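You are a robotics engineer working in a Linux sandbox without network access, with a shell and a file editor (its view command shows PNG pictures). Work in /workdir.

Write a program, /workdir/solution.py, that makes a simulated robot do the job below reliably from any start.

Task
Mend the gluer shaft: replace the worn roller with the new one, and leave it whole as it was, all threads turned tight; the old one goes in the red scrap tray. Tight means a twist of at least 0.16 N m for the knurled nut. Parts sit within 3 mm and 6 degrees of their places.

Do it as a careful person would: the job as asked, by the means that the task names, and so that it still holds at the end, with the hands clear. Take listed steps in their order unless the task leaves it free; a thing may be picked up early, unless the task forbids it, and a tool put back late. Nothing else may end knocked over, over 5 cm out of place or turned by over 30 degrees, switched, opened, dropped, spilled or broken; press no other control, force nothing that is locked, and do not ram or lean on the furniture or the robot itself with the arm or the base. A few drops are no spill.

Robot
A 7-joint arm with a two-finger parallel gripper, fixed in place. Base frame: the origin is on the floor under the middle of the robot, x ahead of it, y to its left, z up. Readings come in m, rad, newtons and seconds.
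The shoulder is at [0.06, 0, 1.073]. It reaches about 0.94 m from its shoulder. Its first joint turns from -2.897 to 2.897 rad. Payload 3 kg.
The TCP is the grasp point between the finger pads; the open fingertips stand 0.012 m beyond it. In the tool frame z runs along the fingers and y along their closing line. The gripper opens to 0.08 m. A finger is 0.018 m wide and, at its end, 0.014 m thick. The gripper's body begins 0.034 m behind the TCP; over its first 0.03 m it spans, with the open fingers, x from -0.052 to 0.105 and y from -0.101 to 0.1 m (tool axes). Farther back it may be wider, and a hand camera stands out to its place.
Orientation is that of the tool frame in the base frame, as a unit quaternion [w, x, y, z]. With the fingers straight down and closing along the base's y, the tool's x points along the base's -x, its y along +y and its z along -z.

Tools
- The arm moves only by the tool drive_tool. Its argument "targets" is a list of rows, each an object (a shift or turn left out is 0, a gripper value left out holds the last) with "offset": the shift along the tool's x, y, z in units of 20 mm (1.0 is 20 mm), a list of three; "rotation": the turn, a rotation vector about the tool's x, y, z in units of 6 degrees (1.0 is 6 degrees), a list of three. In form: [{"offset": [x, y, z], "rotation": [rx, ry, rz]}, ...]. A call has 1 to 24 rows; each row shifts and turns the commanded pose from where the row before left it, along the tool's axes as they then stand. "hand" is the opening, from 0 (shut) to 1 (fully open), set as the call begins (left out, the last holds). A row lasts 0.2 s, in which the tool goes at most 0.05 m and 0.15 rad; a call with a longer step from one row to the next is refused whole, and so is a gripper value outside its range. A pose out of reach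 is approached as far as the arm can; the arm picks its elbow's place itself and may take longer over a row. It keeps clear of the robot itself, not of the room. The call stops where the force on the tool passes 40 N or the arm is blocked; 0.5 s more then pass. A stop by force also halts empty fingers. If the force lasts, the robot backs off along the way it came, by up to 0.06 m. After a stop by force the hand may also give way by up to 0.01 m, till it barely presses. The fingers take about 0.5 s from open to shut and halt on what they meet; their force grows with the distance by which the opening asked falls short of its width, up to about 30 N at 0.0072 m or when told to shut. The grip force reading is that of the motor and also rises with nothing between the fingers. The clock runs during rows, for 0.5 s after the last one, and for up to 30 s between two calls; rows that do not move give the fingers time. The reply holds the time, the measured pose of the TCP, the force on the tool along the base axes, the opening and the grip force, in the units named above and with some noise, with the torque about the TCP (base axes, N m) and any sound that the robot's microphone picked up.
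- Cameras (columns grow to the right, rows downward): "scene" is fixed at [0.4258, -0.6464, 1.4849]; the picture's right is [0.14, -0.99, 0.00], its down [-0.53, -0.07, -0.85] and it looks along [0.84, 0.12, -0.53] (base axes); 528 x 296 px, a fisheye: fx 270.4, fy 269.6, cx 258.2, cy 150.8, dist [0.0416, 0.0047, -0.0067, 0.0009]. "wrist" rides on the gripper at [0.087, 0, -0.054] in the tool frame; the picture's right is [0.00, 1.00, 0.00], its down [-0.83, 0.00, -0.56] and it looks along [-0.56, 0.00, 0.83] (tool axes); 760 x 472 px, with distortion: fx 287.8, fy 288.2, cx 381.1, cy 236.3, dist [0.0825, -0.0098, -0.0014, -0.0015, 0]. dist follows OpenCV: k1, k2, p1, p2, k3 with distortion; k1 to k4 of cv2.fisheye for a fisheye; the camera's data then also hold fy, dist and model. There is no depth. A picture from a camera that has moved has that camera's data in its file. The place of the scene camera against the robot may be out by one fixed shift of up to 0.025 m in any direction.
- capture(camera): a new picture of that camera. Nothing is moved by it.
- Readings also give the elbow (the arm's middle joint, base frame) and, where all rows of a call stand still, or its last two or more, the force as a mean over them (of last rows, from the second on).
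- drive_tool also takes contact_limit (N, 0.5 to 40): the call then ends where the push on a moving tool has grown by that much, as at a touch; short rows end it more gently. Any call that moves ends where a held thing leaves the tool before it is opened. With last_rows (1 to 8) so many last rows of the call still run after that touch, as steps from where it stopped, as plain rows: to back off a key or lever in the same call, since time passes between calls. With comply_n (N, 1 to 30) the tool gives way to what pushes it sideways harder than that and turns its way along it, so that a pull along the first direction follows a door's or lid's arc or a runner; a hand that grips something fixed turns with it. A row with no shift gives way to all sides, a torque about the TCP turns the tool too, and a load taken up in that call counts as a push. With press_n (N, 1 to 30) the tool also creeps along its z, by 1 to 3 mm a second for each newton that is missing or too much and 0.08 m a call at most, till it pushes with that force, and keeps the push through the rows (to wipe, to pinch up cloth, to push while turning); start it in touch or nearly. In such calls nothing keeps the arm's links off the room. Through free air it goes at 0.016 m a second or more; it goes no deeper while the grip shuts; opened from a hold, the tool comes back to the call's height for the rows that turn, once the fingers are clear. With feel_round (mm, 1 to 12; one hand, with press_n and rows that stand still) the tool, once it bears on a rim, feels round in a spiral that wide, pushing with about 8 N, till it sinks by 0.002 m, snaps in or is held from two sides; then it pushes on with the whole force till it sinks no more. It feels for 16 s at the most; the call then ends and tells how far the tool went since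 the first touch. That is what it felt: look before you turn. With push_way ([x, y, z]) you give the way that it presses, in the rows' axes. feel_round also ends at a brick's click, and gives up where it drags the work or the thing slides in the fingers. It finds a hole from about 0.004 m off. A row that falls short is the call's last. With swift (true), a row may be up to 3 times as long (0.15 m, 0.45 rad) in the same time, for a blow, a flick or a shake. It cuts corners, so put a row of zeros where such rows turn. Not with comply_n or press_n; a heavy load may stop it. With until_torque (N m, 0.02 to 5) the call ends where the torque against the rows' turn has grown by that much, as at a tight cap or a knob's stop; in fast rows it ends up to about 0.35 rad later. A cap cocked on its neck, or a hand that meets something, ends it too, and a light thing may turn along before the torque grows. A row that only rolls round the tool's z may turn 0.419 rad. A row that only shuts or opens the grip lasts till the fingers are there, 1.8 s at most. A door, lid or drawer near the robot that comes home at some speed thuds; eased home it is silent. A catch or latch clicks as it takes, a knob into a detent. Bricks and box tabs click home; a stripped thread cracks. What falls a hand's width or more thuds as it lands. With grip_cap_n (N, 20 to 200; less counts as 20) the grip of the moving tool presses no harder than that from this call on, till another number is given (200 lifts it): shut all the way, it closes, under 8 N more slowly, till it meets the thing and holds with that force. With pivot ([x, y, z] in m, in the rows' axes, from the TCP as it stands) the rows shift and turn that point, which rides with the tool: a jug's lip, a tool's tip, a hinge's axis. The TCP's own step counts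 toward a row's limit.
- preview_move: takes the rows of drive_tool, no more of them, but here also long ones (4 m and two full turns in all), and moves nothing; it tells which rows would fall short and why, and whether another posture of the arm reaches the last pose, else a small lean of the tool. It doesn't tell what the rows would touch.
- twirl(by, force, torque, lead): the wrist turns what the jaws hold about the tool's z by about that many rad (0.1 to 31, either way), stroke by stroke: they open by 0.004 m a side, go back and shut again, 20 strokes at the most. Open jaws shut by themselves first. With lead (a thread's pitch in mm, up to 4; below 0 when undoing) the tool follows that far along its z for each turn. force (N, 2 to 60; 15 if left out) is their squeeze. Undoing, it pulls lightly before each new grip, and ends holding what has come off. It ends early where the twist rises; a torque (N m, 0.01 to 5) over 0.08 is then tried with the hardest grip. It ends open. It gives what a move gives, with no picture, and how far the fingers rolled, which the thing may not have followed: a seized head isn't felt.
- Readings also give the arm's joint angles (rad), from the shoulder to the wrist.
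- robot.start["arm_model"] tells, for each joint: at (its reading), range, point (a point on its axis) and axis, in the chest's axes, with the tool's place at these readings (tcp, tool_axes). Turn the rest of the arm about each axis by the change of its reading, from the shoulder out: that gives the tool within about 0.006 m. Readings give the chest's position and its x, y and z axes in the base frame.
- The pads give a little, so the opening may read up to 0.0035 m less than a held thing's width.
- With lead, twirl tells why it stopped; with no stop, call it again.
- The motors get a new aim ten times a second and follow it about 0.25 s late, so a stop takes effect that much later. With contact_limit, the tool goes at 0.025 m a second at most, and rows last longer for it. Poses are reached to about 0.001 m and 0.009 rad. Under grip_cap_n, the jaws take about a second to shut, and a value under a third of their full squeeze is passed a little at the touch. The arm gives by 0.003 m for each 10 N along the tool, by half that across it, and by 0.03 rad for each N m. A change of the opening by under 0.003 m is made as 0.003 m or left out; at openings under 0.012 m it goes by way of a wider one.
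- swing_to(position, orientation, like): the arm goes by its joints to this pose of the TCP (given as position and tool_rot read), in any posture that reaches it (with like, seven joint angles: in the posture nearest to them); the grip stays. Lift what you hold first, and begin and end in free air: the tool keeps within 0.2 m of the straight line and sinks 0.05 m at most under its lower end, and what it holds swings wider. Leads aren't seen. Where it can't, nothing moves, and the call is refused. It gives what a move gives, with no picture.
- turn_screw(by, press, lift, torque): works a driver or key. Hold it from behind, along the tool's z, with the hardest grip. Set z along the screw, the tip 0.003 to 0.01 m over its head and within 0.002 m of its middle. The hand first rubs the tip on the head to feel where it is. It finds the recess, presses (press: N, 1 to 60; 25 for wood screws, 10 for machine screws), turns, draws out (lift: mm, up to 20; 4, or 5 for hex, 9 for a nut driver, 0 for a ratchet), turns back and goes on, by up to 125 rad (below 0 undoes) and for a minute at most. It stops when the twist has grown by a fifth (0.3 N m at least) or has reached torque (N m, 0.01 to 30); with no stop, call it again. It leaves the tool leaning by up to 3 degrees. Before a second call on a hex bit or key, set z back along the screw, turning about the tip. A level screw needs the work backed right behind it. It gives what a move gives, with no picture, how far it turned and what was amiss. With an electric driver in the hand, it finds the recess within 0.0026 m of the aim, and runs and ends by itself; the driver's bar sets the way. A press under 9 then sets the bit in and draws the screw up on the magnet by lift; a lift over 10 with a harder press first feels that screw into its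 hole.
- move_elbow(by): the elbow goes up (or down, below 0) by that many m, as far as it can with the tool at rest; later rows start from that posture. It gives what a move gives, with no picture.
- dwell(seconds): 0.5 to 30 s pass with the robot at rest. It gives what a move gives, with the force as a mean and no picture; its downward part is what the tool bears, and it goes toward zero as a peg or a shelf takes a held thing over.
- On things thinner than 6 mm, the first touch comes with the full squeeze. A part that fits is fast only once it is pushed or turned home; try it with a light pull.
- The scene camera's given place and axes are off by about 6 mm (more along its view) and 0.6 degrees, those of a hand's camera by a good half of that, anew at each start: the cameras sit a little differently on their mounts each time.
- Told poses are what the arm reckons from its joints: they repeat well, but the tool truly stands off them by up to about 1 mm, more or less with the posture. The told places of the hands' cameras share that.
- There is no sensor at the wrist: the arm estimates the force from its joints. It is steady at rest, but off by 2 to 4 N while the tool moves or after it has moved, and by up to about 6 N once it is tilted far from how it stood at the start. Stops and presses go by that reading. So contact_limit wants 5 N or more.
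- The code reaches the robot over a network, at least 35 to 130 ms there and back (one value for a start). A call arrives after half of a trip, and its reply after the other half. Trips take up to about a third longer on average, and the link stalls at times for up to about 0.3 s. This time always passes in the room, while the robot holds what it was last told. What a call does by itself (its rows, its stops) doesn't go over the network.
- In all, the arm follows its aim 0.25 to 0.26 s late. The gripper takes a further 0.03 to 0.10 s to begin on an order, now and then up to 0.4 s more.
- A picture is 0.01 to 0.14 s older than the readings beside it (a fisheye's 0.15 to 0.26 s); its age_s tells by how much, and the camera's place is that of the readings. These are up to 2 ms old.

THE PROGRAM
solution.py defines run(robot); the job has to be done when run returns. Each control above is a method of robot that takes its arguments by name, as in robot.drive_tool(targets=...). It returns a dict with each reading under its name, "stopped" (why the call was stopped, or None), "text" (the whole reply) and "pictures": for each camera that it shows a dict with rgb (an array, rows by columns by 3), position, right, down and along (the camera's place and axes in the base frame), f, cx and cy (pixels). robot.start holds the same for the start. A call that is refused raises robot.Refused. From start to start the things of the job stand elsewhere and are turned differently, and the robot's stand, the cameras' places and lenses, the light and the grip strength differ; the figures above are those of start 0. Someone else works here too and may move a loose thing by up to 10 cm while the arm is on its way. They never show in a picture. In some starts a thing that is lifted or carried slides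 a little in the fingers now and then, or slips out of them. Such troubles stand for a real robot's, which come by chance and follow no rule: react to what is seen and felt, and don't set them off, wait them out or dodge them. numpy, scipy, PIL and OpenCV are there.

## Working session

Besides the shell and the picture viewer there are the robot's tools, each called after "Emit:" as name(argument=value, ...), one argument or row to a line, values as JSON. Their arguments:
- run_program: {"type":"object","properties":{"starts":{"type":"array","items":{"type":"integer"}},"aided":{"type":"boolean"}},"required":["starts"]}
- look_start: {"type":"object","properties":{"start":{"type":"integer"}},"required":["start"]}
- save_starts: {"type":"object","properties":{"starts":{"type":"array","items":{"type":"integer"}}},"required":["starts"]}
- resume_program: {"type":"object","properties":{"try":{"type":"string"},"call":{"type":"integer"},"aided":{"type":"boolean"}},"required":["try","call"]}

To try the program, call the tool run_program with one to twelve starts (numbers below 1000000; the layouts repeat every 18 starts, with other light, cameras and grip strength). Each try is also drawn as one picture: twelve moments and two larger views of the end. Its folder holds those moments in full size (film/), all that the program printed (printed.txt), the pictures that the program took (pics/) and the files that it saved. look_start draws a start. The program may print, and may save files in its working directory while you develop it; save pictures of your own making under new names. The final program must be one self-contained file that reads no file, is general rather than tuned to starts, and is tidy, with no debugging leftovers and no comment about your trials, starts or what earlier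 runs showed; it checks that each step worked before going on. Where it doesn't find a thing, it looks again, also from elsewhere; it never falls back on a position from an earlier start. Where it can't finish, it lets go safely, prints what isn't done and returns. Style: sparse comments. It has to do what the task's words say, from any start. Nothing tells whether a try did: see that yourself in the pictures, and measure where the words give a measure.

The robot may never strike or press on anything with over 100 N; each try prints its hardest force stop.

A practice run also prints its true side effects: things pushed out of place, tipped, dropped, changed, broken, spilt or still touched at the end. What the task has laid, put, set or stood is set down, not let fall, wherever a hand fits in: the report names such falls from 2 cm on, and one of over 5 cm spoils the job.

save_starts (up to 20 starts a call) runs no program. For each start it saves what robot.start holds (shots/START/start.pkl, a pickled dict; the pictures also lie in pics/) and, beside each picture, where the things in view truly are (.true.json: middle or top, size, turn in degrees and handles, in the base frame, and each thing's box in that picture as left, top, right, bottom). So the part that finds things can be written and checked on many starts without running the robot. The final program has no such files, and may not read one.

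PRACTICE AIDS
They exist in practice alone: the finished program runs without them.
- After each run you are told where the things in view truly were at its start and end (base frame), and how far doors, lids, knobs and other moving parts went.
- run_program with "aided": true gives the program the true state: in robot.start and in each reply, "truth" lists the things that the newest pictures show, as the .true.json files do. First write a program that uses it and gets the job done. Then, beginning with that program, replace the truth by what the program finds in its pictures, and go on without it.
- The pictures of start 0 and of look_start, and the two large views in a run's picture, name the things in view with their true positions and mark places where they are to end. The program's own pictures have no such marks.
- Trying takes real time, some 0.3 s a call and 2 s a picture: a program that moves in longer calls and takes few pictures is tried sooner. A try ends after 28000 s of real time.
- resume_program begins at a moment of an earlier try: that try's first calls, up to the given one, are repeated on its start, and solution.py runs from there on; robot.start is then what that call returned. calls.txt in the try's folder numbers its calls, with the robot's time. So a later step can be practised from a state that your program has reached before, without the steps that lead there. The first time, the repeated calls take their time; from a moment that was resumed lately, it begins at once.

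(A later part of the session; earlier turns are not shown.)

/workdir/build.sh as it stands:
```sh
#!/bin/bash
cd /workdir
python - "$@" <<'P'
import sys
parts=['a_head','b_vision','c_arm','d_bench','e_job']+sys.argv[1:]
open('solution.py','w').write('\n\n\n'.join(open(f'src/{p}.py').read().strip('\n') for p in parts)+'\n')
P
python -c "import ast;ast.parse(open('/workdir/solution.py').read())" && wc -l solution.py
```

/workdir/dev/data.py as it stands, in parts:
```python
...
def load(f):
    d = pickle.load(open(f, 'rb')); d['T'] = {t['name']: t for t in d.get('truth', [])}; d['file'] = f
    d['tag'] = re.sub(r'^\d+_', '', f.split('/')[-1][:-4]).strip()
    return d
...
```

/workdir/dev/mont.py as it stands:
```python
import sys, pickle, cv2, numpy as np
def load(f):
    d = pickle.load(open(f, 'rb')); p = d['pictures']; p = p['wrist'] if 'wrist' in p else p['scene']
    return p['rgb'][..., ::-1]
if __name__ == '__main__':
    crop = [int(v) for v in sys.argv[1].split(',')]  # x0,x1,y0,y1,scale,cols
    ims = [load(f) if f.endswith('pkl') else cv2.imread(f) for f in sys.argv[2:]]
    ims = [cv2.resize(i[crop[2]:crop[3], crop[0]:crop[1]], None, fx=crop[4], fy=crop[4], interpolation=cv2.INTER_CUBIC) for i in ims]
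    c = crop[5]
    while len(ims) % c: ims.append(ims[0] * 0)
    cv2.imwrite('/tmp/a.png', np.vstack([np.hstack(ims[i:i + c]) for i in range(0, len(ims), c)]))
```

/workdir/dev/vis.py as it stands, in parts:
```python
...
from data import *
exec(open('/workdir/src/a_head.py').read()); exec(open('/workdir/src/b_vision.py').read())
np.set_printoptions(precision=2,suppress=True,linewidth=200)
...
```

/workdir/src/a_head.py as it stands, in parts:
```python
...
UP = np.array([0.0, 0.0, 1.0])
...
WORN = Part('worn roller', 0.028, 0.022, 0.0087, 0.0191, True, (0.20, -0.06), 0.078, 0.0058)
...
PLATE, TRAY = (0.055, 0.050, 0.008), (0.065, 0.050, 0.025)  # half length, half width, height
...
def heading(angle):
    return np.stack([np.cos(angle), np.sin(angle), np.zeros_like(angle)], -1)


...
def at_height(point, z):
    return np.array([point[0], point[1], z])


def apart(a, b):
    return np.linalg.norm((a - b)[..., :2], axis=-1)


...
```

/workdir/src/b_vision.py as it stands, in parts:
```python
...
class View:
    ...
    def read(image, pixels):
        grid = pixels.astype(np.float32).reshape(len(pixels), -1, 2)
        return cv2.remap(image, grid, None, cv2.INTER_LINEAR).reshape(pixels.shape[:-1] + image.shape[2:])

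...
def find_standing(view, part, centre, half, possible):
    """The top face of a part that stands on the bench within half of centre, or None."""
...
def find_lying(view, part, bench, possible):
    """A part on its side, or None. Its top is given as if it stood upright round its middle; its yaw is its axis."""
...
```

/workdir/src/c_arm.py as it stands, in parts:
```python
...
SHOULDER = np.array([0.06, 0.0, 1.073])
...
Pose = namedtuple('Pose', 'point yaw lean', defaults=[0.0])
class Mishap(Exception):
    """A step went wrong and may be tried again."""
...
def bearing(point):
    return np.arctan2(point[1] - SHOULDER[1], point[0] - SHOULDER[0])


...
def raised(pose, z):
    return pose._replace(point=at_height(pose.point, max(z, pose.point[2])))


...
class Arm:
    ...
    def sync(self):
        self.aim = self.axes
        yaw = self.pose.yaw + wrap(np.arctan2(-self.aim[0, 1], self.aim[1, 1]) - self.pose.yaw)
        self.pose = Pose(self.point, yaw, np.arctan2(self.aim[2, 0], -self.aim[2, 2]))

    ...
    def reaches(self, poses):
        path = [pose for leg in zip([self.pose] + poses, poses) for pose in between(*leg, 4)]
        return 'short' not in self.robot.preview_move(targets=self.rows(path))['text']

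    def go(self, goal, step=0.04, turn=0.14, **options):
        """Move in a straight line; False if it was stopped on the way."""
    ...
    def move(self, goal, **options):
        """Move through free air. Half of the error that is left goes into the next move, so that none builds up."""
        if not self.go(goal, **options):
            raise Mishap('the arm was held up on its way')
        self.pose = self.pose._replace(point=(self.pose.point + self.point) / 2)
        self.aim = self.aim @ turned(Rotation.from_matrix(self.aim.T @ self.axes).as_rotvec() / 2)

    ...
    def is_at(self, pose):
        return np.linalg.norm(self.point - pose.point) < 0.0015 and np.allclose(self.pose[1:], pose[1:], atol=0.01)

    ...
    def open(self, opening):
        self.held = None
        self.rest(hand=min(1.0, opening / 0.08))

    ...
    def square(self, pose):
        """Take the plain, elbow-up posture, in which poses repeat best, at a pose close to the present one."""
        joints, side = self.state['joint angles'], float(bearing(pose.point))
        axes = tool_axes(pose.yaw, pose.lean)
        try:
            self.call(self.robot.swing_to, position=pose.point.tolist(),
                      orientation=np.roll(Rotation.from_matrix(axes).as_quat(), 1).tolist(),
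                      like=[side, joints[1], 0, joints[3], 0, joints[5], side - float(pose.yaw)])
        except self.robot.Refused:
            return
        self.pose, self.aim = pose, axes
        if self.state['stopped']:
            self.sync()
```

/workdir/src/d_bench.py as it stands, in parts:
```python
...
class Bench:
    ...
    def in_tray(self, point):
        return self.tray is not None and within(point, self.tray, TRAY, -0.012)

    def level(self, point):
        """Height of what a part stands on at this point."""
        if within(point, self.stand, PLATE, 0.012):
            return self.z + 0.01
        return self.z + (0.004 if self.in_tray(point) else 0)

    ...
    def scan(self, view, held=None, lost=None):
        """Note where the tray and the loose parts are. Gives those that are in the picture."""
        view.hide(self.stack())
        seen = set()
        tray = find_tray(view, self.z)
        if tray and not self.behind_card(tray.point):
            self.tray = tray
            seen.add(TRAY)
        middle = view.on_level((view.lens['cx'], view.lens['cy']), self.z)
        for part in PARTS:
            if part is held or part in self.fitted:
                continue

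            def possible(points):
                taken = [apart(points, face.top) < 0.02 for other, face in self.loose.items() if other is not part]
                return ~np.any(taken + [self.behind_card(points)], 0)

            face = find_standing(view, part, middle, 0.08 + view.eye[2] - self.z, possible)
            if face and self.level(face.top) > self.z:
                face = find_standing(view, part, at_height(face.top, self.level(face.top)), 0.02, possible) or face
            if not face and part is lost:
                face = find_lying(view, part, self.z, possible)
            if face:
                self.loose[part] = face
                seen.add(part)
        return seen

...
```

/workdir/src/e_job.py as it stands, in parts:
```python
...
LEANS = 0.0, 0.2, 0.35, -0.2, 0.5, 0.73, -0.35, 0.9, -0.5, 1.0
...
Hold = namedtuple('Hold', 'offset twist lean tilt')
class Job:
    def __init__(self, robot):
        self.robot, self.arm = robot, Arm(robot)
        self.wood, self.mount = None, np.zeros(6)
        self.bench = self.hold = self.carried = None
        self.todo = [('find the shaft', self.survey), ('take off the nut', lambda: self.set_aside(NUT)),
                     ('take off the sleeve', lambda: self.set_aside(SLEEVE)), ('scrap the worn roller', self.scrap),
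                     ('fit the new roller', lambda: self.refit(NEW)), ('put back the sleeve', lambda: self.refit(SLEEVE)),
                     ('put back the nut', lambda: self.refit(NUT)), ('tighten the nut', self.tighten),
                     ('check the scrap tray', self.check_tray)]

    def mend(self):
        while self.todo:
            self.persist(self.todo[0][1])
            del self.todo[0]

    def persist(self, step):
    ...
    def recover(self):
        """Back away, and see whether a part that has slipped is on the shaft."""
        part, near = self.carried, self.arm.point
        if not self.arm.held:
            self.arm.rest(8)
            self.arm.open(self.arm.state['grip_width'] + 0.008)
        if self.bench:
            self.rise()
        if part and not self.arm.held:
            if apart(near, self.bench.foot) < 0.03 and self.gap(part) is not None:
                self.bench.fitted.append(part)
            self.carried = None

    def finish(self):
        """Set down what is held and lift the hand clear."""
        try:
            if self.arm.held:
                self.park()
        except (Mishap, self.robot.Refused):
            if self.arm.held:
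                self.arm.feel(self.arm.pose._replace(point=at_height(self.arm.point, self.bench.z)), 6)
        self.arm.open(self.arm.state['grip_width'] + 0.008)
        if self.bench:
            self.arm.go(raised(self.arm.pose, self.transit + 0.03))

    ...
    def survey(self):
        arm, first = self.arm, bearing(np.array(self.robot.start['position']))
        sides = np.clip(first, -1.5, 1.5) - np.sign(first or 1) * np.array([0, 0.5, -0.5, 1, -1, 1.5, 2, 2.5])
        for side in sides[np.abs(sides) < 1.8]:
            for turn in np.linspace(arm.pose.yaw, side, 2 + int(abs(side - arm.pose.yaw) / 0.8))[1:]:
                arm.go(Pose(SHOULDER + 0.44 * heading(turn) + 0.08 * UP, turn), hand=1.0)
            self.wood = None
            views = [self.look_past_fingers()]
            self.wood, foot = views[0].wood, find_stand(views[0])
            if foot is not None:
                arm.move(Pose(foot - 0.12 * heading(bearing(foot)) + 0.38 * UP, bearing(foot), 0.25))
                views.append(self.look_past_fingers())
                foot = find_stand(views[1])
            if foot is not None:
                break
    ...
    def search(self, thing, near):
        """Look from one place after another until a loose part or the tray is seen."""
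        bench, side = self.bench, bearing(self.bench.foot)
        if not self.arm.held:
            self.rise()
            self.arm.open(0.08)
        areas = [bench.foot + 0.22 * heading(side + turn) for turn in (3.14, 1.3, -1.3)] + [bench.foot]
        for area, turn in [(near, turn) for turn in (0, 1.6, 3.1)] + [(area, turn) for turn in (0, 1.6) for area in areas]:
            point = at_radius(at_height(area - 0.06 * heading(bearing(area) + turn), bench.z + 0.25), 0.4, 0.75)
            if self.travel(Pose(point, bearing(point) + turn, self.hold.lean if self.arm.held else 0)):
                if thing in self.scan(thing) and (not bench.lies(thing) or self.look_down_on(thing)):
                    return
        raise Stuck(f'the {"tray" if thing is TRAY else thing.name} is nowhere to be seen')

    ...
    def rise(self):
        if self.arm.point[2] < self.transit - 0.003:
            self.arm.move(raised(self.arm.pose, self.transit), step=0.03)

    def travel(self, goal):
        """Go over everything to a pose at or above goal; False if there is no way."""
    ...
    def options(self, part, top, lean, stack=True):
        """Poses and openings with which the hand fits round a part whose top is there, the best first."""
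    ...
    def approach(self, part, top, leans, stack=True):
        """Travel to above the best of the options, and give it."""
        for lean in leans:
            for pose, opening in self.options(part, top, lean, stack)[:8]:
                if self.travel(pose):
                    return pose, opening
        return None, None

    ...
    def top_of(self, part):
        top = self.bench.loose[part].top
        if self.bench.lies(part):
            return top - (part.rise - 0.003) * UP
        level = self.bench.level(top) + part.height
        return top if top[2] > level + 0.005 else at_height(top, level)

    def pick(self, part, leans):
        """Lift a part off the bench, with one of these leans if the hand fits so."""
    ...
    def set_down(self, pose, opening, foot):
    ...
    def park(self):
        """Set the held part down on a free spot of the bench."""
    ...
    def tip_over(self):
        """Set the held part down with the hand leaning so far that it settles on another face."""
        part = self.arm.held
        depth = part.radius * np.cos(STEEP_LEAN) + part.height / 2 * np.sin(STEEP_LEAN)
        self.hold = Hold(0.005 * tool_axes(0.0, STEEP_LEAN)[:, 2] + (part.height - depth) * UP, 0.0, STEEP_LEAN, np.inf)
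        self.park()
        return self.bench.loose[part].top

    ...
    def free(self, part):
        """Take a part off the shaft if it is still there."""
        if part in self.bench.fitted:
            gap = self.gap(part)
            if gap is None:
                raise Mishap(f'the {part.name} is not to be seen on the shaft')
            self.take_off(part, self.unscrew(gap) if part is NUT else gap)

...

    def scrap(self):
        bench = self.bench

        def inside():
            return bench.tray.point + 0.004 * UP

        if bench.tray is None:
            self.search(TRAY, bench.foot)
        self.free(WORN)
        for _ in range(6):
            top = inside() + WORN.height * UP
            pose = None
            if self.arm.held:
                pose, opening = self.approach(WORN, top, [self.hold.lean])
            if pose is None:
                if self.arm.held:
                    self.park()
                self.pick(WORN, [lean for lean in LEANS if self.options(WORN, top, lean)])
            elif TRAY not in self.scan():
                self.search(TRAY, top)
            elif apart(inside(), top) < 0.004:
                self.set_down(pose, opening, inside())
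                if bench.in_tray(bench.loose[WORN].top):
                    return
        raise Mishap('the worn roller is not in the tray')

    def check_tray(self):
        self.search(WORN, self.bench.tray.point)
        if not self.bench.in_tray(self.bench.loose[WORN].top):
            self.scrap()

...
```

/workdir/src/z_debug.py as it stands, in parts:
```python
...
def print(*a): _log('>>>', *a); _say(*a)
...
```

```bash
cd /workdir; python - <<'P'
import json,glob
print(open('runs/021_start52/calls.txt').read()[:100])
import pickle
d=pickle.load(open('runs/021_start52/01_survey.pkl','rb')); print(d['last']['joint angles'], d['last']['elbow'], d['last']['tool_rot'])
P
echo ---51; sed -n '/^#10[0-9] /,/^#172 /p' runs/021_start51/log.txt | grep -v "find_standing\|SHOT\|\.rise\|\.open\|shut_on" | sed -E 's/ F=.*q3=/ q3=/' | cut -c1-150 | head -70
```

```text
1 1.9 s drive_tool
2 2.7 s drive_tool
3 2.9 s capture
4 3.8 s drive_tool
5 6.0 s drive_tool
6 6.9 s 
[0.586, -1.147, 0.806, 2.346, 0.733, 1.733, 1.019] [-0.1931, -0.0971, 1.255] [-0.002, -0.058, 0.998, 0.001]
---51
#101 158.5 scrap.free.take_off.lift_off n=9 {'comply_n': 4} p=[0.472, 0.5485, 0.9044] q3=0.031  
#102 159.4 scrap.free.take_off.lift_off n=1  p=[0.4732, 0.5475, 0.9306] q3=0.049  
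#104 161.3 scrap._ap.approach.travel n=6  p=[0.6634, 0.4822, 0.9292] q3=0.098  
      approach worn roller [0.6669 0.4838 0.7665] turn 2.89 lean 0.73 open 0.064 room 0.0021 spare 0.102
      find_held worn roller [0.6675 0.4842 0.9312] tilt [-0.4  0.4] share 0.96 err [-0.5  1.2  1.2] yaw 0.2 truetilt 1 (0.1s)
#106 preview scrap.search.travel.reaches would fall short: row 3, 4, 5, 6, 7, 8 (row 3: the arm is stretched; short by 0.012 m and 0.489 rad; no clear
#107 preview scrap.search.travel.reaches would fall short: row 10, 11, 12, 13, 14, 15, 16 (row 10: the arm is stretched; short by 0.024 m and 0.0 rad;
#108 preview scrap.search.travel.reaches would fall short: row 10, 11, 12, 13, 14, 15, 16 (row 10: the arm is stretched; short by 0.031 m and 0.0 rad;
#110 164.7 scrap.search.travel n=10  p=[0.6813, 0.4208, 0.9901] q3=-0.045  
      find_held worn roller [0.6847 0.4175 0.9919] tilt [0.1 0.6] share 0.94 err [0.7 1.5 0.9] yaw -0.0 truetilt 1 (0.1s)
#113 168.3 scrap.search.travel n=12  p=[0.6477, 0.4663, 0.9908] q3=0.344  
      find_held worn roller [0.6509 0.4689 0.9922] tilt [-0.5  0.6] share 0.97 err [-1.1  0.9  1.2] yaw 0.2 truetilt 1 (0.1s)
#116 173.8 scrap.search.travel n=21  p=[0.3076, 0.3254, 0.9906] q3=0.014  
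      find_held worn roller [0.3057 0.3212 0.9923] tilt [ 0.9 -0.6] share 0.91 err [ 0.7 -0.8  1.3] yaw -0.0 truetilt 1 (0.1s)
#118 preview scrap.search.travel.reaches would fall short: row 4, 5, 6, 7, 8 (row 4: the arm is stretched; short by 0.087 m and 0.07 rad; no clear pos
#119 preview scrap.search.travel.reaches would fall short: row 10, 11, 12, 13, 14, 15, 16 (row 10: the arm is stretched; short by 0.023 m and 0.0 rad;
#120 preview scrap.search.travel.reaches would fall short: row 10, 11, 12, 13, 14, 15, 16 (row 10: the arm is stretched; short by 0.031 m and 0.0 rad;
#121 preview scrap.search.travel.reaches would fall short: row 4, 5, 6, 7, 8 (row 4: the arm is stretched; short by 0.088 m and 0.07 rad; no clear pos
#122 preview scrap.search.travel.reaches would fall short: row 10, 11, 12, 13, 14, 15, 16 (row 10: the arm is stretched; short by 0.024 m and 0.0 rad;
#123 preview scrap.search.travel.reaches would fall short: row 10, 11, 12, 13, 14, 15, 16 (row 10: the arm is stretched; short by 0.032 m and 0.0 rad;
#125 176.9 scrap.search.travel n=6  p=[0.4403, 0.5011, 0.9918] q3=-0.017  
      find_held worn roller [0.4381 0.4967 0.9932] tilt [ 0.8 -0.3] share 0.95 err [ 0.1 -0.3  1.2] yaw -0.0 truetilt 1 (0.1s)
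#128 180.5 scrap.search.travel n=11  p=[0.3921, 0.3386, 0.9906] q3=0.075  
      find_held worn roller [0.3961 0.3361 0.9925] tilt [0.3 0.9] share 0.94 err [0.1 1.1 1.5] yaw -0.2 truetilt 1 (0.1s)
      find_tray [0.664  0.4839 0.7405] -45.0 true [0.664, 0.481, 0.752] (0.0s)
#131 184.1 scrap._ap.approach.travel n=11  p=[0.6617, 0.4798, 0.9302] q3=0.419  
      approach worn roller [0.664  0.4839 0.7665] turn 3.25 lean 0.73 open 0.064 room 0.0068 spare 0.107
      find_held worn roller [0.6648 0.4827 0.9275] tilt [-1.2  0.2] share 0.94 err [-0.2  0.7  1.5] yaw 0.3 truetilt 1 (0.1s)
#133 preview scrap.search.travel.reaches would fall short: row 3, 4, 5, 6, 7, 8 (row 3: the arm is stretched; short by 0.009 m and 0.367 rad; no clear
#134 preview scrap.search.travel.reaches would fall short: row 10, 11, 12, 13, 14, 15, 16 (row 10: the arm is stretched; short by 0.024 m and 0.0 rad;
#135 preview scrap.search.travel.reaches would fall short: row 10, 11, 12, 13, 14, 15, 16 (row 10: the arm is stretched; short by 0.031 m and 0.0 rad;
#137 188.1 scrap.search.travel n=13  p=[0.6802, 0.4222, 0.9902] q3=-0.077  
      find_held worn roller [0.6835 0.4189 0.9878] tilt [0.4 1.5] share 0.95 err [0.5 0.9 1.8] yaw 0.5 truetilt 2 (0.1s)
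#140 191.6 scrap.search.travel n=12  p=[0.6465, 0.4676, 0.9906] q3=0.314  
      find_held worn roller [0.6494 0.4698 0.9845] tilt [-0.6  0.3] share 0.92 err [-0.6  0.8  1.5] yaw -0.1 truetilt 2 (0.1s)
#143 197.1 scrap.search.travel n=21  p=[0.3077, 0.3266, 0.9907] q3=-0.023  
      find_held worn roller [0.3059 0.3226 0.9844] tilt [ 1.8 -1. ] share 0.94 err [ 0.9 -0.4  1.4] yaw 0.6 truetilt 2 (0.1s)
#145 preview scrap.search.travel.reaches would fall short: row 4, 5, 6, 7, 8 (row 4: the arm is stretched; short by 0.087 m and 0.07 rad; no clear pos
#146 preview scrap.search.travel.reaches would fall short: row 10, 11, 12, 13, 14, 15, 16 (row 10: the arm is stretched; short by 0.023 m and 0.0 rad;
#147 preview scrap.search.travel.reaches would fall short: row 10, 11, 12, 13, 14, 15, 16 (row 10: the arm is stretched; short by 0.032 m and 0.0 rad;
#148 preview scrap.search.travel.reaches would fall short: row 4, 5, 6, 7, 8 (row 4: the arm is stretched; short by 0.087 m and 0.07 rad; no clear pos
#149 preview scrap.search.travel.reaches would fall short: row 10, 11, 12, 13, 14, 15, 16 (row 10: the arm is stretched; short by 0.024 m and 0.0 rad;
#150 preview scrap.search.travel.reaches would fall short: row 10, 11, 12, 13, 14, 15, 16 (row 10: the arm is stretched; short by 0.032 m and 0.0 rad;
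#152 199.9 scrap.search.travel n=6  p=[0.4409, 0.5002, 0.9911] q3=-0.047  
      find_held worn roller [0.4395 0.4966 0.9847] tilt [ 1.6 -0.9] share 0.94 err [ 0.5 -0.4  0.7] yaw -0.3 truetilt 2 (0.1s)
#155 203.4 scrap.search.travel n=11  p=[0.3919, 0.3386, 0.9904] q3=0.044  
      find_held worn roller [0.3955 0.3363 0.984 ] tilt [0.7 2. ] share 0.93 err [0.5 1.3 1. ] yaw 0.3 truetilt 2 (0.1s)
      find_tray [0.6635 0.4816 0.7405] -45.2 true [0.664, 0.481, 0.752] (0.0s)
#158 206.9 scrap._ap.approach.travel n=8  p=[0.6607, 0.4794, 0.9303] q3=-0.03  
      approach worn roller [0.6635 0.4816 0.7665] turn 2.71 lean 0.73 open 0.076 room 0.0088 spare 0.107
      find_held worn roller [0.6641 0.4806 0.9237] tilt [-0.5  1.4] share 0.93 err [0.1 1.6 0.7] yaw 0.6 truetilt 2 (0.1s)
#160 preview scrap.search.travel.reaches would fall short: row 3, 4, 5, 6, 7, 8 (row 3: the arm is stretched; short by 0.015 m and 0.506 rad; no clear
#161 preview scrap.search.travel.reaches would fall short: row 10, 11, 12, 13, 14, 15, 16 (row 10: the arm is stretched; short by 0.021 m and 0.0 rad;
#162 preview scrap.search.travel.reaches would fall short: row 10, 11, 12, 13, 14, 15, 16 (row 10: the arm is stretched; short by 0.029 m and 0.0 rad;
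#164 210.8 scrap.search.travel n=9  p=[0.6808, 0.42, 0.9905] q3=-0.112  
      find_held worn roller [0.6831 0.4177 0.9776] tilt [2.8 2.5] share 0.98 err [1.1 0.7 1.6] yaw 0.7 truetilt 4 (0.1s)
#167 214.8 scrap.search.travel n=12  p=[0.6482, 0.466, 0.9911] q3=0.291 STOP stopped in row 12: the held thing left the tool; the commanded pose is ['
>>> Trying again: the worn roller slipped out of the fingers.
#168 216.9 recover.rest n=8  p=[0.6482, 0.4661, 0.991] q3=0.291  
#172 224.7 scrap.pick.search.travel n=23  p=[0.6014, 0.4285, 0.9898] q3=-0.01  
```

Emit:
save_starts(
  starts=[52,34,70,88,47,29,65,83],
)

```text
shots/52: start.pkl, pics/000_scene.true.json, pics/000_wrist.true.json
shots/34: start.pkl, pics/000_scene.true.json, pics/000_wrist.true.json
shots/70: start.pkl, pics/000_scene.true.json, pics/000_wrist.true.json
shots/88: start.pkl, pics/000_scene.true.json, pics/000_wrist.true.json
shots/47: start.pkl, pics/000_scene.true.json, pics/000_wrist.true.json
shots/29: start.pkl, pics/000_scene.true.json, pics/000_wrist.true.json
shots/65: start.pkl, pics/000_scene.true.json, pics/000_wrist.true.json
shots/83: start.pkl, pics/000_scene.true.json, pics/000_wrist.true.json
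```

```bash
cd /workdir; grep "SHOT" runs/021_start51/log.txt | sed -n '15,40p' | cut -c1-50 | tr '\n' ';'; python - <<'P'
import pickle,numpy as np
for s in (52,34,70,88,47,29,65,83):
    d=pickle.load(open(f'shots/{s}/start.pkl','rb')); p=d['position']; print(s, np.round(p,2), round(np.arctan2(p[1],p[0]-.06),2), np.round(d['joint angles'],1))
print([(j['range']) for j in d['arm_model']['joints']] if 'joints' in d['arm_model'] else d['arm_model'])
P
```

```text
#111 SHOT 15 scrap.search.scan.look;#114 SHOT 16 scrap.search.scan.look;#117 SHOT 17 scrap.search.scan.look;#126 SHOT 18 scrap.search.scan.look;#129 SHOT 19 scrap.search.scan.look;#132 SHOT 20 scrap.scan.look;#138 SHOT 21 scrap.search.scan.look;#141 SHOT 22 scrap.search.scan.look;#144 SHOT 23 scrap.search.scan.look;#153 SHOT 24 scrap.search.scan.look;#156 SHOT 25 scrap.search.scan.look;#159 SHOT 26 scrap.scan.look;#165 SHOT 27 scrap.search.scan.look;#173 SHOT 28 scrap.pick.search.scan.look;#179 SHOT 29 scrap.pick.search.look_down_on.scan.l;#182 SHOT 30 scrap.pick.search.look_down_on.scan.l;#188 SHOT 31 scrap.pick.search.scan.look;#194 SHOT 32 scrap.pick.search.look_down_on.scan.l;#197 SHOT 33 scrap.pick.search.look_down_on.scan.l;#203 SHOT 34 scrap.pick.search.scan.look;#209 SHOT 35 scrap.pick.search.look_down_on.scan.l;#212 SHOT 36 scrap.pick.search.look_down_on.scan.l;#218 SHOT 37 scrap.pick.search.scan.look;#224 SHOT 38 scrap.pick.search.look_down_on.scan.l;#227 SHOT 39 scrap.pick.search.look_down_on.scan.l;#233 SHOT 40 scrap.pick.search.scan.look;52 [-0.13  0.35  1.17] 2.08 [ 1.  -0.8  0.8  2.3  0.5  1.5  1.6]
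34 [-0.07  0.44  1.12] 1.86 [ 1.2 -0.4  0.6  2.3  0.2  1.2  1.7]
70 [0.12 0.42 1.16] 1.44 [ 1.3 -0.4  0.1  2.3  0.1  1.3  1.4]
88 [-0.1   0.41  1.1 ] 1.95 [ 1.7 -0.3  0.2  2.4  0.1  1.1  1.9]
47 [0.44 0.19 1.16] 0.46 [ 0.4 -0.4  0.   2.3  0.   1.3  0.5]
29 [0.39 0.13 1.09] 0.37 [ 0.4 -0.6 -0.   2.6 -0.   1.2  0.4]
65 [0.14 0.36 1.09] 1.36 [ 1.3 -0.6  0.   2.6  0.   1.1  1.4]
83 [0.15 0.54 1.11] 1.41 [ 1.4 -0.   0.   2.   0.   1.2  1.4]
{'at': [1.39312, -0.04049, 0.0178, 2.02493, 0.00175, 1.15576, 1.40953], 'range': [[-2.86234, 2.86234], [-1.72788, 1.72788], [-2.86234, 2.86234], [0.10472, 3.03687], [-2.86234, 2.86234], [-0.57596, 3.12414], [-3.64774, 2.07694]], 'point': [[0.06, 0.0, 0.0], [0.06, 0.0, 0.0], [0.0577, -0.0126, 0.3157], [0.0709, 0.0688, 0.3191], [0.1322, 0.4487, 0.2403], [0.1322, 0.4487, 0.2403], [0.1462, 0.5357, 0.1334]], 'axis': [[0.0, 0.0, 1.0], [-0.9843, 0.1767, 0.0], [-0.0071, -0.0398, 0.9992], [-0.9872, 0.1592, -0.0007], [0.1461, 0.9039, -0.402], [-0.9871, 0.1599, 0.0008], [-0.0006, 0.0014, -1.0]], 'slides': [False, False, False, False, False, False, False], 'tcp': [0.1461, 0.5358, 0.0334], 'tool_axes': [[-1.0, -0.0006, 0.0006], [-0.0006, 1.0, 0.0014], [-0.0006, 0.0014, -1.0]]}
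```

```bash
cd /workdir; python dev/mont.py 0,760,0,472,1,2 runs/021_start51/{20,15,16,29}_*.pkl; python -c "
import cv2; i=cv2.imread('/tmp/a.png'); cv2.imwrite('/tmp/a.png',cv2.resize(i,None,fx=.75,fy=.75,interpolation=cv2.INTER_AREA))"; echo ---39; sed -n '/^#79 /,/^#95 /p' runs/021_start39/log.txt | grep -v "find_standing\|SHOT" | cut -c1-200;  echo ---43; sed -n '/^#107 /,/^#120 /p' runs/021_start43/log.txt | grep -v "find_standing\|SHOT" | cut -c1-200
```

```text
---39
#79 126.3 set_aside.free.take_off.lift_off.grip.feel n=1 {'contact_limit': 8} p=[0.7247, -0.0002, 0.8572] F=[0.0, -1.5, 1.5] Tz=-0.01 w=0.0798 g=0.1 q3=-0.005  
#80 127.5 set_aside.free.take_off.lift_off.grip.shut_on.rest n=1 {'hand': 0.0, 'grip_cap_n': 200} p=[0.7249, -0.001, 0.8573] F=[-0.8, -1.3, 1.1] Tz=0.01 w=0.0319 g=35.1 q3=-0.01  
#81 129.3 set_aside.free.take_off.lift_off n=6 {'comply_n': 4} p=[0.7247, -0.0002, 0.8854] F=[13.3, -0.7, -31.7] Tz=-0.16 w=0.0114 g=35.6 q3=-0.01  
>>> Trying again: the spacer sleeve slipped out of the fingers.
#82 131.5 recover.rest n=8  p=[0.7247, -0.0002, 0.8854] F=[13.1, -0.8, -31.5] Tz=-0.17 w=0.0114 g=34.6 q3=-0.01  
#83 133.6 recover.open.rest n=1 {'hand': 0.2425} p=[0.7247, -0.0002, 0.8854] F=[0.5, -0.3, -0.7] Tz=-0.11 w=0.0194 g=0.1 q3=-0.009  
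#84 134.7 recover.rise n=2  p=[0.7248, -0.0, 0.9494] F=[-0.5, -1.4, 1.0] Tz=-0.12 w=0.0194 g=0.0 q3=-0.007  
>>> Trying again: the arm was held up on its way.
#85 136.9 recover.rest n=8  p=[0.7249, 0.0001, 0.9495] F=[-0.1, -1.3, 1.1] Tz=-0.16 w=0.0194 g=0.1 q3=-0.007  
#86 137.9 recover.open.rest n=1 {'hand': 0.3425} p=[0.7249, 0.0001, 0.9495] F=[-0.1, -1.3, 1.1] Tz=-0.16 w=0.0274 g=0.1 q3=-0.007  
      find_on_shaft spacer sleeve gap 0.46 true [0.725, -0.001, 0.853] -90.0 (0.4s)
      find_on_shaft spacer sleeve gap 0.49 true [0.725, -0.001, 0.853] -90.0 (0.4s)
#90 139.8 set_aside.free.take_off.over_shaft.travel n=1  p=[0.725, -0.0012, 0.9303] F=[-1.0, -1.3, 1.1] Tz=-0.05 w=0.0274 g=0.1 q3=-0.009  
#91 140.6 set_aside.free.take_off.over_shaft.square n=0  p=[0.7246, -0.0, 0.9298] F=[-1.2, -1.5, 0.8] Tz=-0.12 w=0.0274 g=0.1 q3=-0.007  
#92 141.6 set_aside.free.take_off.over_shaft.open.rest n=1 {'hand': 1.0} p=[0.7246, 0.0001, 0.9299] F=[-1.1, -1.6, 1.0] Tz=-0.13 w=0.0798 g=0.1 q3=-0.007  
#93 142.3 set_aside.free.take_off n=1  p=[0.7245, -0.0001, 0.9049] F=[-0.5, -0.9, 1.1] Tz=-0.1 w=0.0798 g=0.0 q3=-0.007  
#94 147.7 set_aside.free.take_off.lift_off.grip.feel n=24 {'contact_limit': 8} p=[0.7243, -0.0003, 0.8567] F=[-0.2, -1.8, 0.8] Tz=0.03 w=0.0798 g=0.0 q3=-0.005  
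#95 149.1 set_aside.free.take_off.lift_off.grip.shut_on.rest n=1 {'hand': 0.0, 'grip_cap_n': 200} p=[0.7242, -0.0012, 0.8569] F=[-0.8, -1.5, 0.1] Tz=-0.07 w=0.0319 g=34.8 q3=-0.005  
---43
```

View /tmp/a.png

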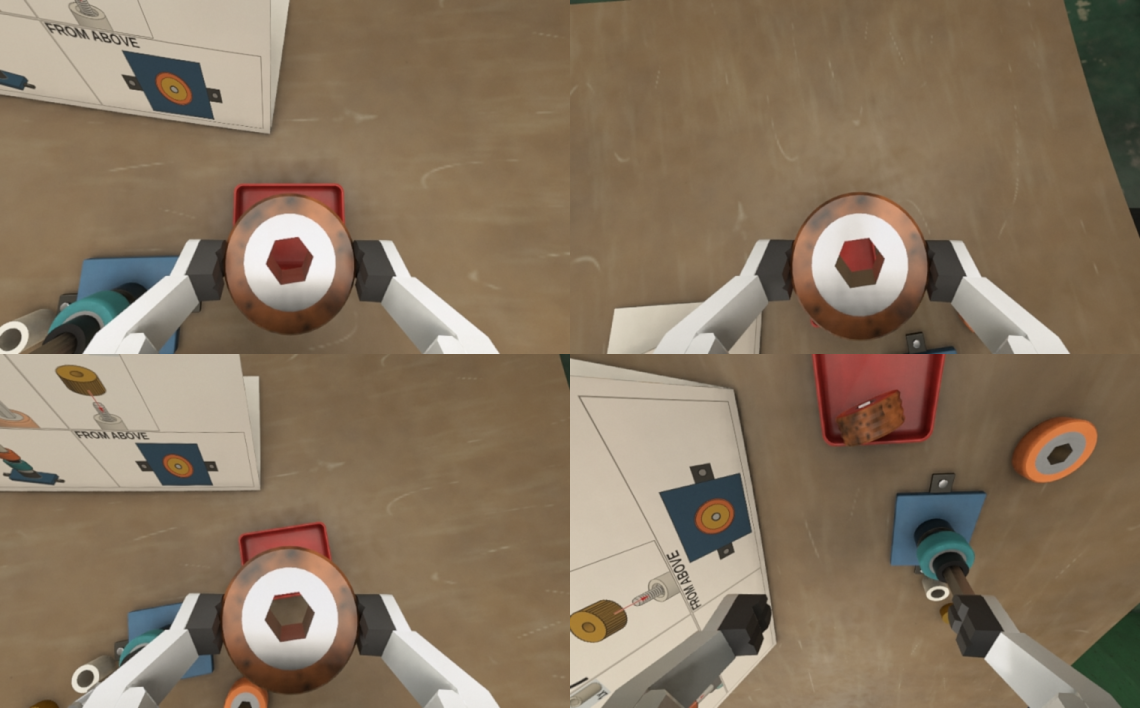

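```bash
cd /workdir; grep -B14 -A10 "something is in the way" runs/021_start43/log.txt | grep -v "find_standing\|SHOT\|preview" | cut -c1-200; echo; grep -h -B2 -A1 "feel_round" runs/021_start4{2,3,9}/log.txt | cut -c1-175
```

```text
#103 174.9 scrap.free.take_off.lift_off.grip.feel n=2 {'contact_limit': 8} p=[0.5798, 0.5839, 0.8334] F=[-1.7, 1.0, 0.3] Tz=-0.39 w=0.0799 g=0.1 q3=0.023  
#104 176.4 scrap.free.take_off.lift_off.grip.shut_on.rest n=1 {'hand': 0.0, 'grip_cap_n': 200} p=[0.5799, 0.5839, 0.8335] F=[-1.8, 1.0, 0.6] Tz=-0.4 w=0.0551 g=41.5 q3=0.023  
#105 178.8 scrap.free.take_off.lift_off n=9 {'comply_n': 4} p=[0.5804, 0.5837, 0.9035] F=[-1.4, 0.0, -3.3] Tz=-0.31 w=0.0551 g=41.2 q3=0.068  
#106 179.8 scrap.free.take_off.lift_off n=1  p=[0.5792, 0.5832, 0.9305] F=[-1.9, 1.2, -0.4] Tz=-0.42 w=0.0551 g=41.1 q3=0.086  
      approach worn roller [0.6784 0.4116 0.7663] None
#108 182.0 scrap.park._ap.approach.travel n=7  p=[0.3145, 0.6384, 0.9298] F=[0.7, 2.1, -0.2] Tz=-0.34 w=0.0551 g=41.1 q3=0.192  
      approach worn roller [0.3189 0.6399 0.7623] turn 2.35 lean 0.73 open 0.076 room 0.0551 spare 0.162
      find_held worn roller [0.317  0.6395 0.9371] tilt [-0.4 -0.5] share 0.91 err [-0.  -0.5  1.1] yaw 0.4 truetilt 0 (0.1s)
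#110 184.2 scrap.park.set_down n=4  p=[0.3168, 0.6394, 0.7879] F=[-1.6, 2.8, 0.0] Tz=-0.44 w=0.0551 g=40.6 q3=0.112  
#111 187.9 scrap.park.set_down.feel n=18 {'contact_limit': 6} p=[0.3162, 0.6391, 0.7639] F=[0.0, 0.7, 0.5] Tz=-0.25 w=0.055 g=40.8 q3=0.101 STOP stopped in row 15: the force on the tool changed by as 
>>> Trying again: something is in the way of the worn roller.
#112 189.7 recover.rise n=6  p=[0.3165, 0.6376, 0.9293] F=[-0.4, 1.5, -1.1] Tz=-0.28 w=0.055 g=40.9 q3=0.208  
      approach worn roller [0.6784 0.4116 0.7663] None
#114 190.7 scrap.park._ap.approach.travel n=1  p=[0.3169, 0.6394, 0.9305] F=[0.0, 0.7, -2.0] Tz=-0.25 w=0.055 g=40.8 q3=0.206  
      approach worn roller [0.3189 0.6399 0.7623] turn 2.35 lean 0.73 open 0.076 room 0.0548 spare 0.161
      find_held worn roller [0.3196 0.6403 0.9297] tilt [ 0.5 -0.2] share 0.93 err [-0.4  0.3  0.7] yaw -0.0 truetilt 0 (0.1s)
#116 192.9 scrap.park.set_down n=4  p=[0.3158, 0.6393, 0.797] F=[-0.5, 0.6, -1.1] Tz=-0.25 w=0.055 g=40.7 q3=0.131  

#185 272.4 refit.thread_on.feel n=14 {'contact_limit': 8} p=[0.4784, 0.5492, 0.8862] F=[0.0, 3.0, 1.5] Tz=-0.07 w=0.0552 g=41.3 q3=0.023  
#186 274.0 refit.thread_on.slides_on.press.rest n=5 {'press_n': 10, 'comply_n': 3} p=[0.4781, 0.549, 0.8822] F=[-2.1, -0.5, 9.8] Tz=-0.07 w=0.0552 g=41.3 q3=0.024  
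#187 278.8 refit.thread_on.slides_on.press.rest n=5 {'press_n': 10, 'feel_round': 3} p=[0.478, 0.5482, 0.8503] F=[-1.0, 2.0, 4.4] Tz=0.14 w=0.0552 g=41.2 q3=0.026 STOP stopped
#188 279.8 refit.thread_on.feel n=2 {'contact_limit': 12} p=[0.4781, 0.5484, 0.8522] F=[-0.9, 2.4, -0.4] Tz=0.06 w=0.0552 g=40.9 q3=0.028  
--
#228 328.3 refit.thread_on.feel n=3 {'contact_limit': 8} p=[0.4771, 0.5474, 0.8989] F=[-1.8, 2.0, 0.7] Tz=0.04 w=0.0392 g=41.0 q3=0.045  
#229 329.9 refit.thread_on.slides_on.press.rest n=5 {'press_n': 6, 'comply_n': 3} p=[0.4769, 0.5475, 0.8931] F=[-1.2, 2.1, 1.0] Tz=-0.07 w=0.0392 g=40.7 q3=0.045  
#230 334.5 refit.thread_on.slides_on.press.rest n=5 {'press_n': 6, 'feel_round': 3} p=[0.4769, 0.5474, 0.8901] F=[-2.3, 2.8, 3.2] Tz=0.04 w=0.0392 g=40.6 q3=0.049 STOP stopped
#231 335.3 refit.thread_on.open.rest n=1 {'hand': 0.7} p=[0.4769, 0.5474, 0.89] F=[-2.4, 2.6, 3.0] Tz=0.02 w=0.056 g=0.2 q3=0.049  
--
#156 256.0 refit.thread_on.feel n=14 {'contact_limit': 8} p=[0.583, 0.5841, 0.8886] F=[-0.2, 0.5, -0.1] Tz=-0.01 w=0.0552 g=40.9 q3=-0.012  
#157 257.6 refit.thread_on.slides_on.press.rest n=5 {'press_n': 10, 'comply_n': 3} p=[0.5831, 0.5843, 0.8839] F=[-3.7, -1.5, 9.1] Tz=-0.14 w=0.0552 g=41.4 q3=-0.012  
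#158 261.9 refit.thread_on.slides_on.press.rest n=5 {'press_n': 10, 'feel_round': 3} p=[0.5828, 0.584, 0.8507] F=[-0.1, 2.2, 1.7] Tz=0.02 w=0.0552 g=40.5 q3=-0.009 STOP stoppe
#159 262.9 refit.thread_on.feel n=2 {'contact_limit': 12} p=[0.5831, 0.584, 0.8526] F=[-1.1, 2.2, -0.9] Tz=0.06 w=0.055 g=39.5 q3=-0.009  
--
#199 315.0 refit.thread_on.feel n=3 {'contact_limit': 8} p=[0.5831, 0.5839, 0.901] F=[-0.8, 1.5, 0.8] Tz=-0.04 w=0.0388 g=40.7 q3=0.044  
#200 316.6 refit.thread_on.slides_on.press.rest n=5 {'press_n': 6, 'comply_n': 3} p=[0.5831, 0.5838, 0.8951] F=[-1.1, 1.6, -0.1] Tz=0.0 w=0.0388 g=41.0 q3=0.044  
#201 319.4 refit.thread_on.slides_on.press.rest n=5 {'press_n': 6, 'feel_round': 3} p=[0.5829, 0.584, 0.8911] F=[-0.3, 0.2, 0.0] Tz=-0.07 w=0.0385 g=39.8 q3=0.044 STOP stopped
#202 321.1 refit.thread_on.open.rest n=1 {'hand': 0.7} p=[0.5829, 0.584, 0.891] F=[-0.4, 0.2, 1.3] Tz=0.01 w=0.0565 g=0.1 q3=0.044  
--
#171 254.3 refit.thread_on.feel n=14 {'contact_limit': 8} p=[0.7266, 0.0011, 0.8891] F=[-0.4, -0.7, 1.0] Tz=0.07 w=0.055 g=39.8 q3=-0.002  
#172 255.9 refit.thread_on.slides_on.press.rest n=5 {'press_n': 10, 'comply_n': 3} p=[0.7268, 0.001, 0.8849] F=[-4.1, -1.0, 8.0] Tz=0.0 w=0.055 g=39.0 q3=-0.003  
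#173 259.9 refit.thread_on.slides_on.press.rest n=5 {'press_n': 10, 'feel_round': 3} p=[0.7263, 0.0004, 0.8517] F=[0.5, -2.0, 2.5] Tz=0.02 w=0.055 g=38.6 q3=0.012 STOP stopped
#174 260.8 refit.thread_on.feel n=2 {'contact_limit': 12} p=[0.7265, 0.0009, 0.8536] F=[1.2, -2.4, -1.2] Tz=0.0 w=0.055 g=38.3 q3=-0.002  
--
#214 308.4 refit.thread_on.feel n=3 {'contact_limit': 8} p=[0.7251, 0.0009, 0.9019] F=[-0.9, -2.7, 1.4] Tz=-0.21 w=0.0388 g=39.2 q3=0.003  
#215 310.0 refit.thread_on.slides_on.press.rest n=5 {'press_n': 6, 'comply_n': 3} p=[0.7252, 0.0007, 0.8972] F=[-0.3, -3.2, 1.7] Tz=-0.09 w=0.0388 g=38.7 q3=0.003  
#216 315.5 refit.thread_on.slides_on.press.rest n=5 {'press_n': 6, 'feel_round': 3} p=[0.725, 0.0007, 0.8924] F=[0.4, -1.7, 2.4] Tz=-0.05 w=0.0385 g=38.0 q3=0.003 STOP stopped
#217 316.4 refit.thread_on.open.rest n=1 {'hand': 0.7} p=[0.725, 0.0007, 0.8924] F=[0.3, -1.7, 2.5] Tz=-0.03 w=0.0565 g=0.0 q3=0.003  
```

```bash
cd /workdir; python - <<'P'
def sub(path, old, new, n=1):
    s=open(path).read(); assert s.count(old)==n, (old, s.count(old)); open(path,'w').write(s.replace(old,new))
A,B,C,D,E='src/a_head.py','src/b_vision.py','src/c_arm.py','src/d_bench.py','src/e_job.py'
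sub(C,"""        if not self.go(goal, **options):
            raise Mishap('the arm was held up on its way')
""","""        if not self.go(goal, **options) and (self.state['stopped'] or not self.go(goal, **options)):
            raise Mishap('the arm was held up on its way')
""")
sub(C,'''        """Take the plain, elbow-up posture, in which poses repeat best, at a pose close to the present one."""''',
 '''        """Swing to a pose in the plain, elbow-up posture, in which poses repeat best."""''')
sub(C,"""        except self.robot.Refused:
            return
        self.pose, self.aim = pose, axes
        if self.state['stopped']:
            self.sync()""","""        except self.robot.Refused:
            return self.go(pose)
        self.pose, self.aim = pose, axes
        if self.state['stopped']:
            self.sync()""")
sub(E,"""        arm, first = self.arm, bearing(np.array(self.robot.start['position']))
        sides = np.clip(first, -1.5, 1.5) - np.sign(first or 1) * np.array([0, 0.5, -0.5, 1, -1, 1.5, 2, 2.5])
        for side in sides[np.abs(sides) < 1.8]:
            for turn in np.linspace(arm.pose.yaw, side, 2 + int(abs(side - arm.pose.yaw) / 0.8))[1:]:
                arm.go(Pose(SHOULDER + 0.44 * heading(turn) + 0.08 * UP, turn), hand=1.0)
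""","""        arm, first = self.arm, np.clip(bearing(np.array(self.robot.start['position'])), -1.4, 1.4)
        arm.open(0.08)
        for side in sorted(first + np.arange(-6, 7) * 0.45, key=lambda side: abs(side - 0.9 * first)):
            if abs(side) > 1.9:
                continue
            arm.square(Pose(SHOULDER + 0.45 * heading(side) + 0.08 * UP, side))
""")
sub(E,"""        if not self.arm.held:
            self.rise()
            self.arm.open(0.08)
        areas""","""        if self.arm.held:
            self.park()
        self.rise()
        self.arm.open(0.08)
        areas""")
sub(E,"bearing(point) + turn, self.hold.lean if self.arm.held else 0)):","bearing(point) + turn)):")
sub(D,"""            face = find_standing(view, part, middle, 0.08 + view.eye[2] - self.z, possible)
            if face and self.level(face.top) > self.z:
                face = find_standing(view, part, at_height(face.top, self.level(face.top)), 0.02, possible) or face
            if not face and part is lost:
                face = find_lying(view, part, self.z, possible)
""","""            def find(centre, half):
                standing = find_standing(view, part, centre, half, possible)
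                return standing or part is lost and find_lying(view, part, centre[2], possible)

            face = find(middle, 0.08 + view.eye[2] - self.z)
            if face and self.level(face.top) > self.z:
                face = find(at_height(face.top, self.level(face.top)), 0.02) or face
""")
sub(E,"(part.rise - 0.003) * UP","(part.rise - 0.007) * UP")
sub(E,"Hold(0.005 * tool_axes","Hold(0.006 * tool_axes")
s=open(E).read()
i,j=s.index("    def scrap("),s.index("    def check_tray(")
s=s[:i]+'''    def scrap(self):
        arm, bench = self.arm, self.bench
        if bench.tray is None:
            self.search(TRAY, bench.foot)
        self.free(WORN)
        for _ in range(6):
            foot = bench.tray.point + 0.004 * UP
            top = foot + WORN.height * UP
            pose, opening = self.approach(WORN, top, [self.hold.lean]) if arm.held else (None, None)
            if pose is None:
                if arm.held:
                    self.park()
                self.pick(WORN, [lean for lean in LEANS if self.options(WORN, top, lean)])
            elif not self.sees_tray(pose):
                self.search(TRAY, top)
            elif apart(bench.tray.point, top) < 0.006 and self.travel(pose):
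                self.set_down(pose, opening, foot)
                if bench.in_tray(bench.loose[WORN].top):
                    return
        raise Mishap('the worn roller is not in the tray')

    def sees_tray(self, pose):
        """Look at the tray from over it. A leaning hand backs off for that, since its load hides what is under it."""
        self.travel(pose._replace(point=pose.point + 0.17 * max(pose.lean, 0) * heading(pose.yaw)))
        return TRAY in self.scan()

'''+s[j:]
open(E,'w').write(s)
sub(E,"""        self.rise()
        start, over, obstacles = self.arm.pose, raised(goal, self.transit), self.bench.obstacles()
""","""        self.rise()
        start, over, obstacles = self.arm.pose, raised(goal, self.transit), self.bench.obstacles()
        if self.arm.is_at(over):
            return self.arm.reaches([goal])
""")
P
grep -n "def options" -A26 src/e_job.py
```

```text
210:    def options(self, part, top, lean, stack=True):
211-        """Poses and openings with which the hand fits round a part whose top is there, the best first."""
212-        obstacles = self.bench.obstacles(part, stack)
213-        obstacles = obstacles[obstacles[:, 2] > self.bench.level(top)]
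214-        obstacles = obstacles[np.argsort(np.linalg.norm(obstacles - top - 0.05 * UP, axis=1))[:900]]
215-        swept = np.vstack([obstacles - z * UP for z in (0, 0.025, 0.06, 0.11)])
216-        turns = np.linspace(LEAST_TURN + 0.1, MOST_TURN - 0.05, 28)
217-        if self.bench.lies(part):
218-            turns = wrap(self.bench.loose[part].yaw - bearing(top), TURN / 2) + np.array([0, TURN / 2])
219-        options = []
220-        for turn, slack in product(turns[turns < MOST_TURN], (0.02, 0.008)):
221-            pose = self.pose_at(part, top, bearing(top) + turn, lean)
222-            opening = min(0.08, 2 * part.radius + slack)
223-            body = np.vstack([corners(box) for box in hand_boxes(opening)[6:]]) @ tool_axes(pose.yaw, lean)[2]
224-            spare = min(spare_reach(pose), spare_reach(raised(pose, self.transit)))
225-            if spare < 0 or pose.point[2] + body.min() < self.bench.z + 0.005:
226-                continue
227-            room = clearance(pose, opening, swept)
228-            if room > 0.002:
229-                usual = 2.35 if lean > 0.4 else 0.0
230-                cost = 0.15 * abs(turn - usual) - 60 * min(room, 0.02) - 20 * min(spare, 0.025) - 15 * slack
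231-                options.append((cost, pose, opening))
232-        return [option[1:] for option in sorted(options, key=lambda option: option[0])]
233-
234-    def pose_at(self, part, top, yaw, lean):
235-        """The pose that grips a part whose top is there, or that brings the held one there."""
236-        if self.arm.held is part:
```

```bash
cd /workdir; python - <<'P'
def sub(path, old, new, n=1):
    s=open(path).read(); assert s.count(old)==n, (old, s.count(old)); open(path,'w').write(s.replace(old,new))
A,B,C,D,E='src/a_head.py','src/b_vision.py','src/c_arm.py','src/d_bench.py','src/e_job.py'
sub(E,"""            self.persist(self.todo[0][1])
            del self.todo[0]
""","""            step = self.todo[0][1]
            try:
                self.persist(step)
            except Stuck:
                # Once the worn roller is off the shaft, it can wait for the last step.
                if step != self.scrap or WORN in self.bench.fitted or self.arm.held:
                    raise
            del self.todo[0]
""")
sub(E,"('check the scrap tray', self.check_tray)","('see that the worn roller is in the tray', self.check_tray)")
P
./build.sh z_debug; rm -rf runs/00* runs/01[0-2]*
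```

```text
1396 solution.py
```

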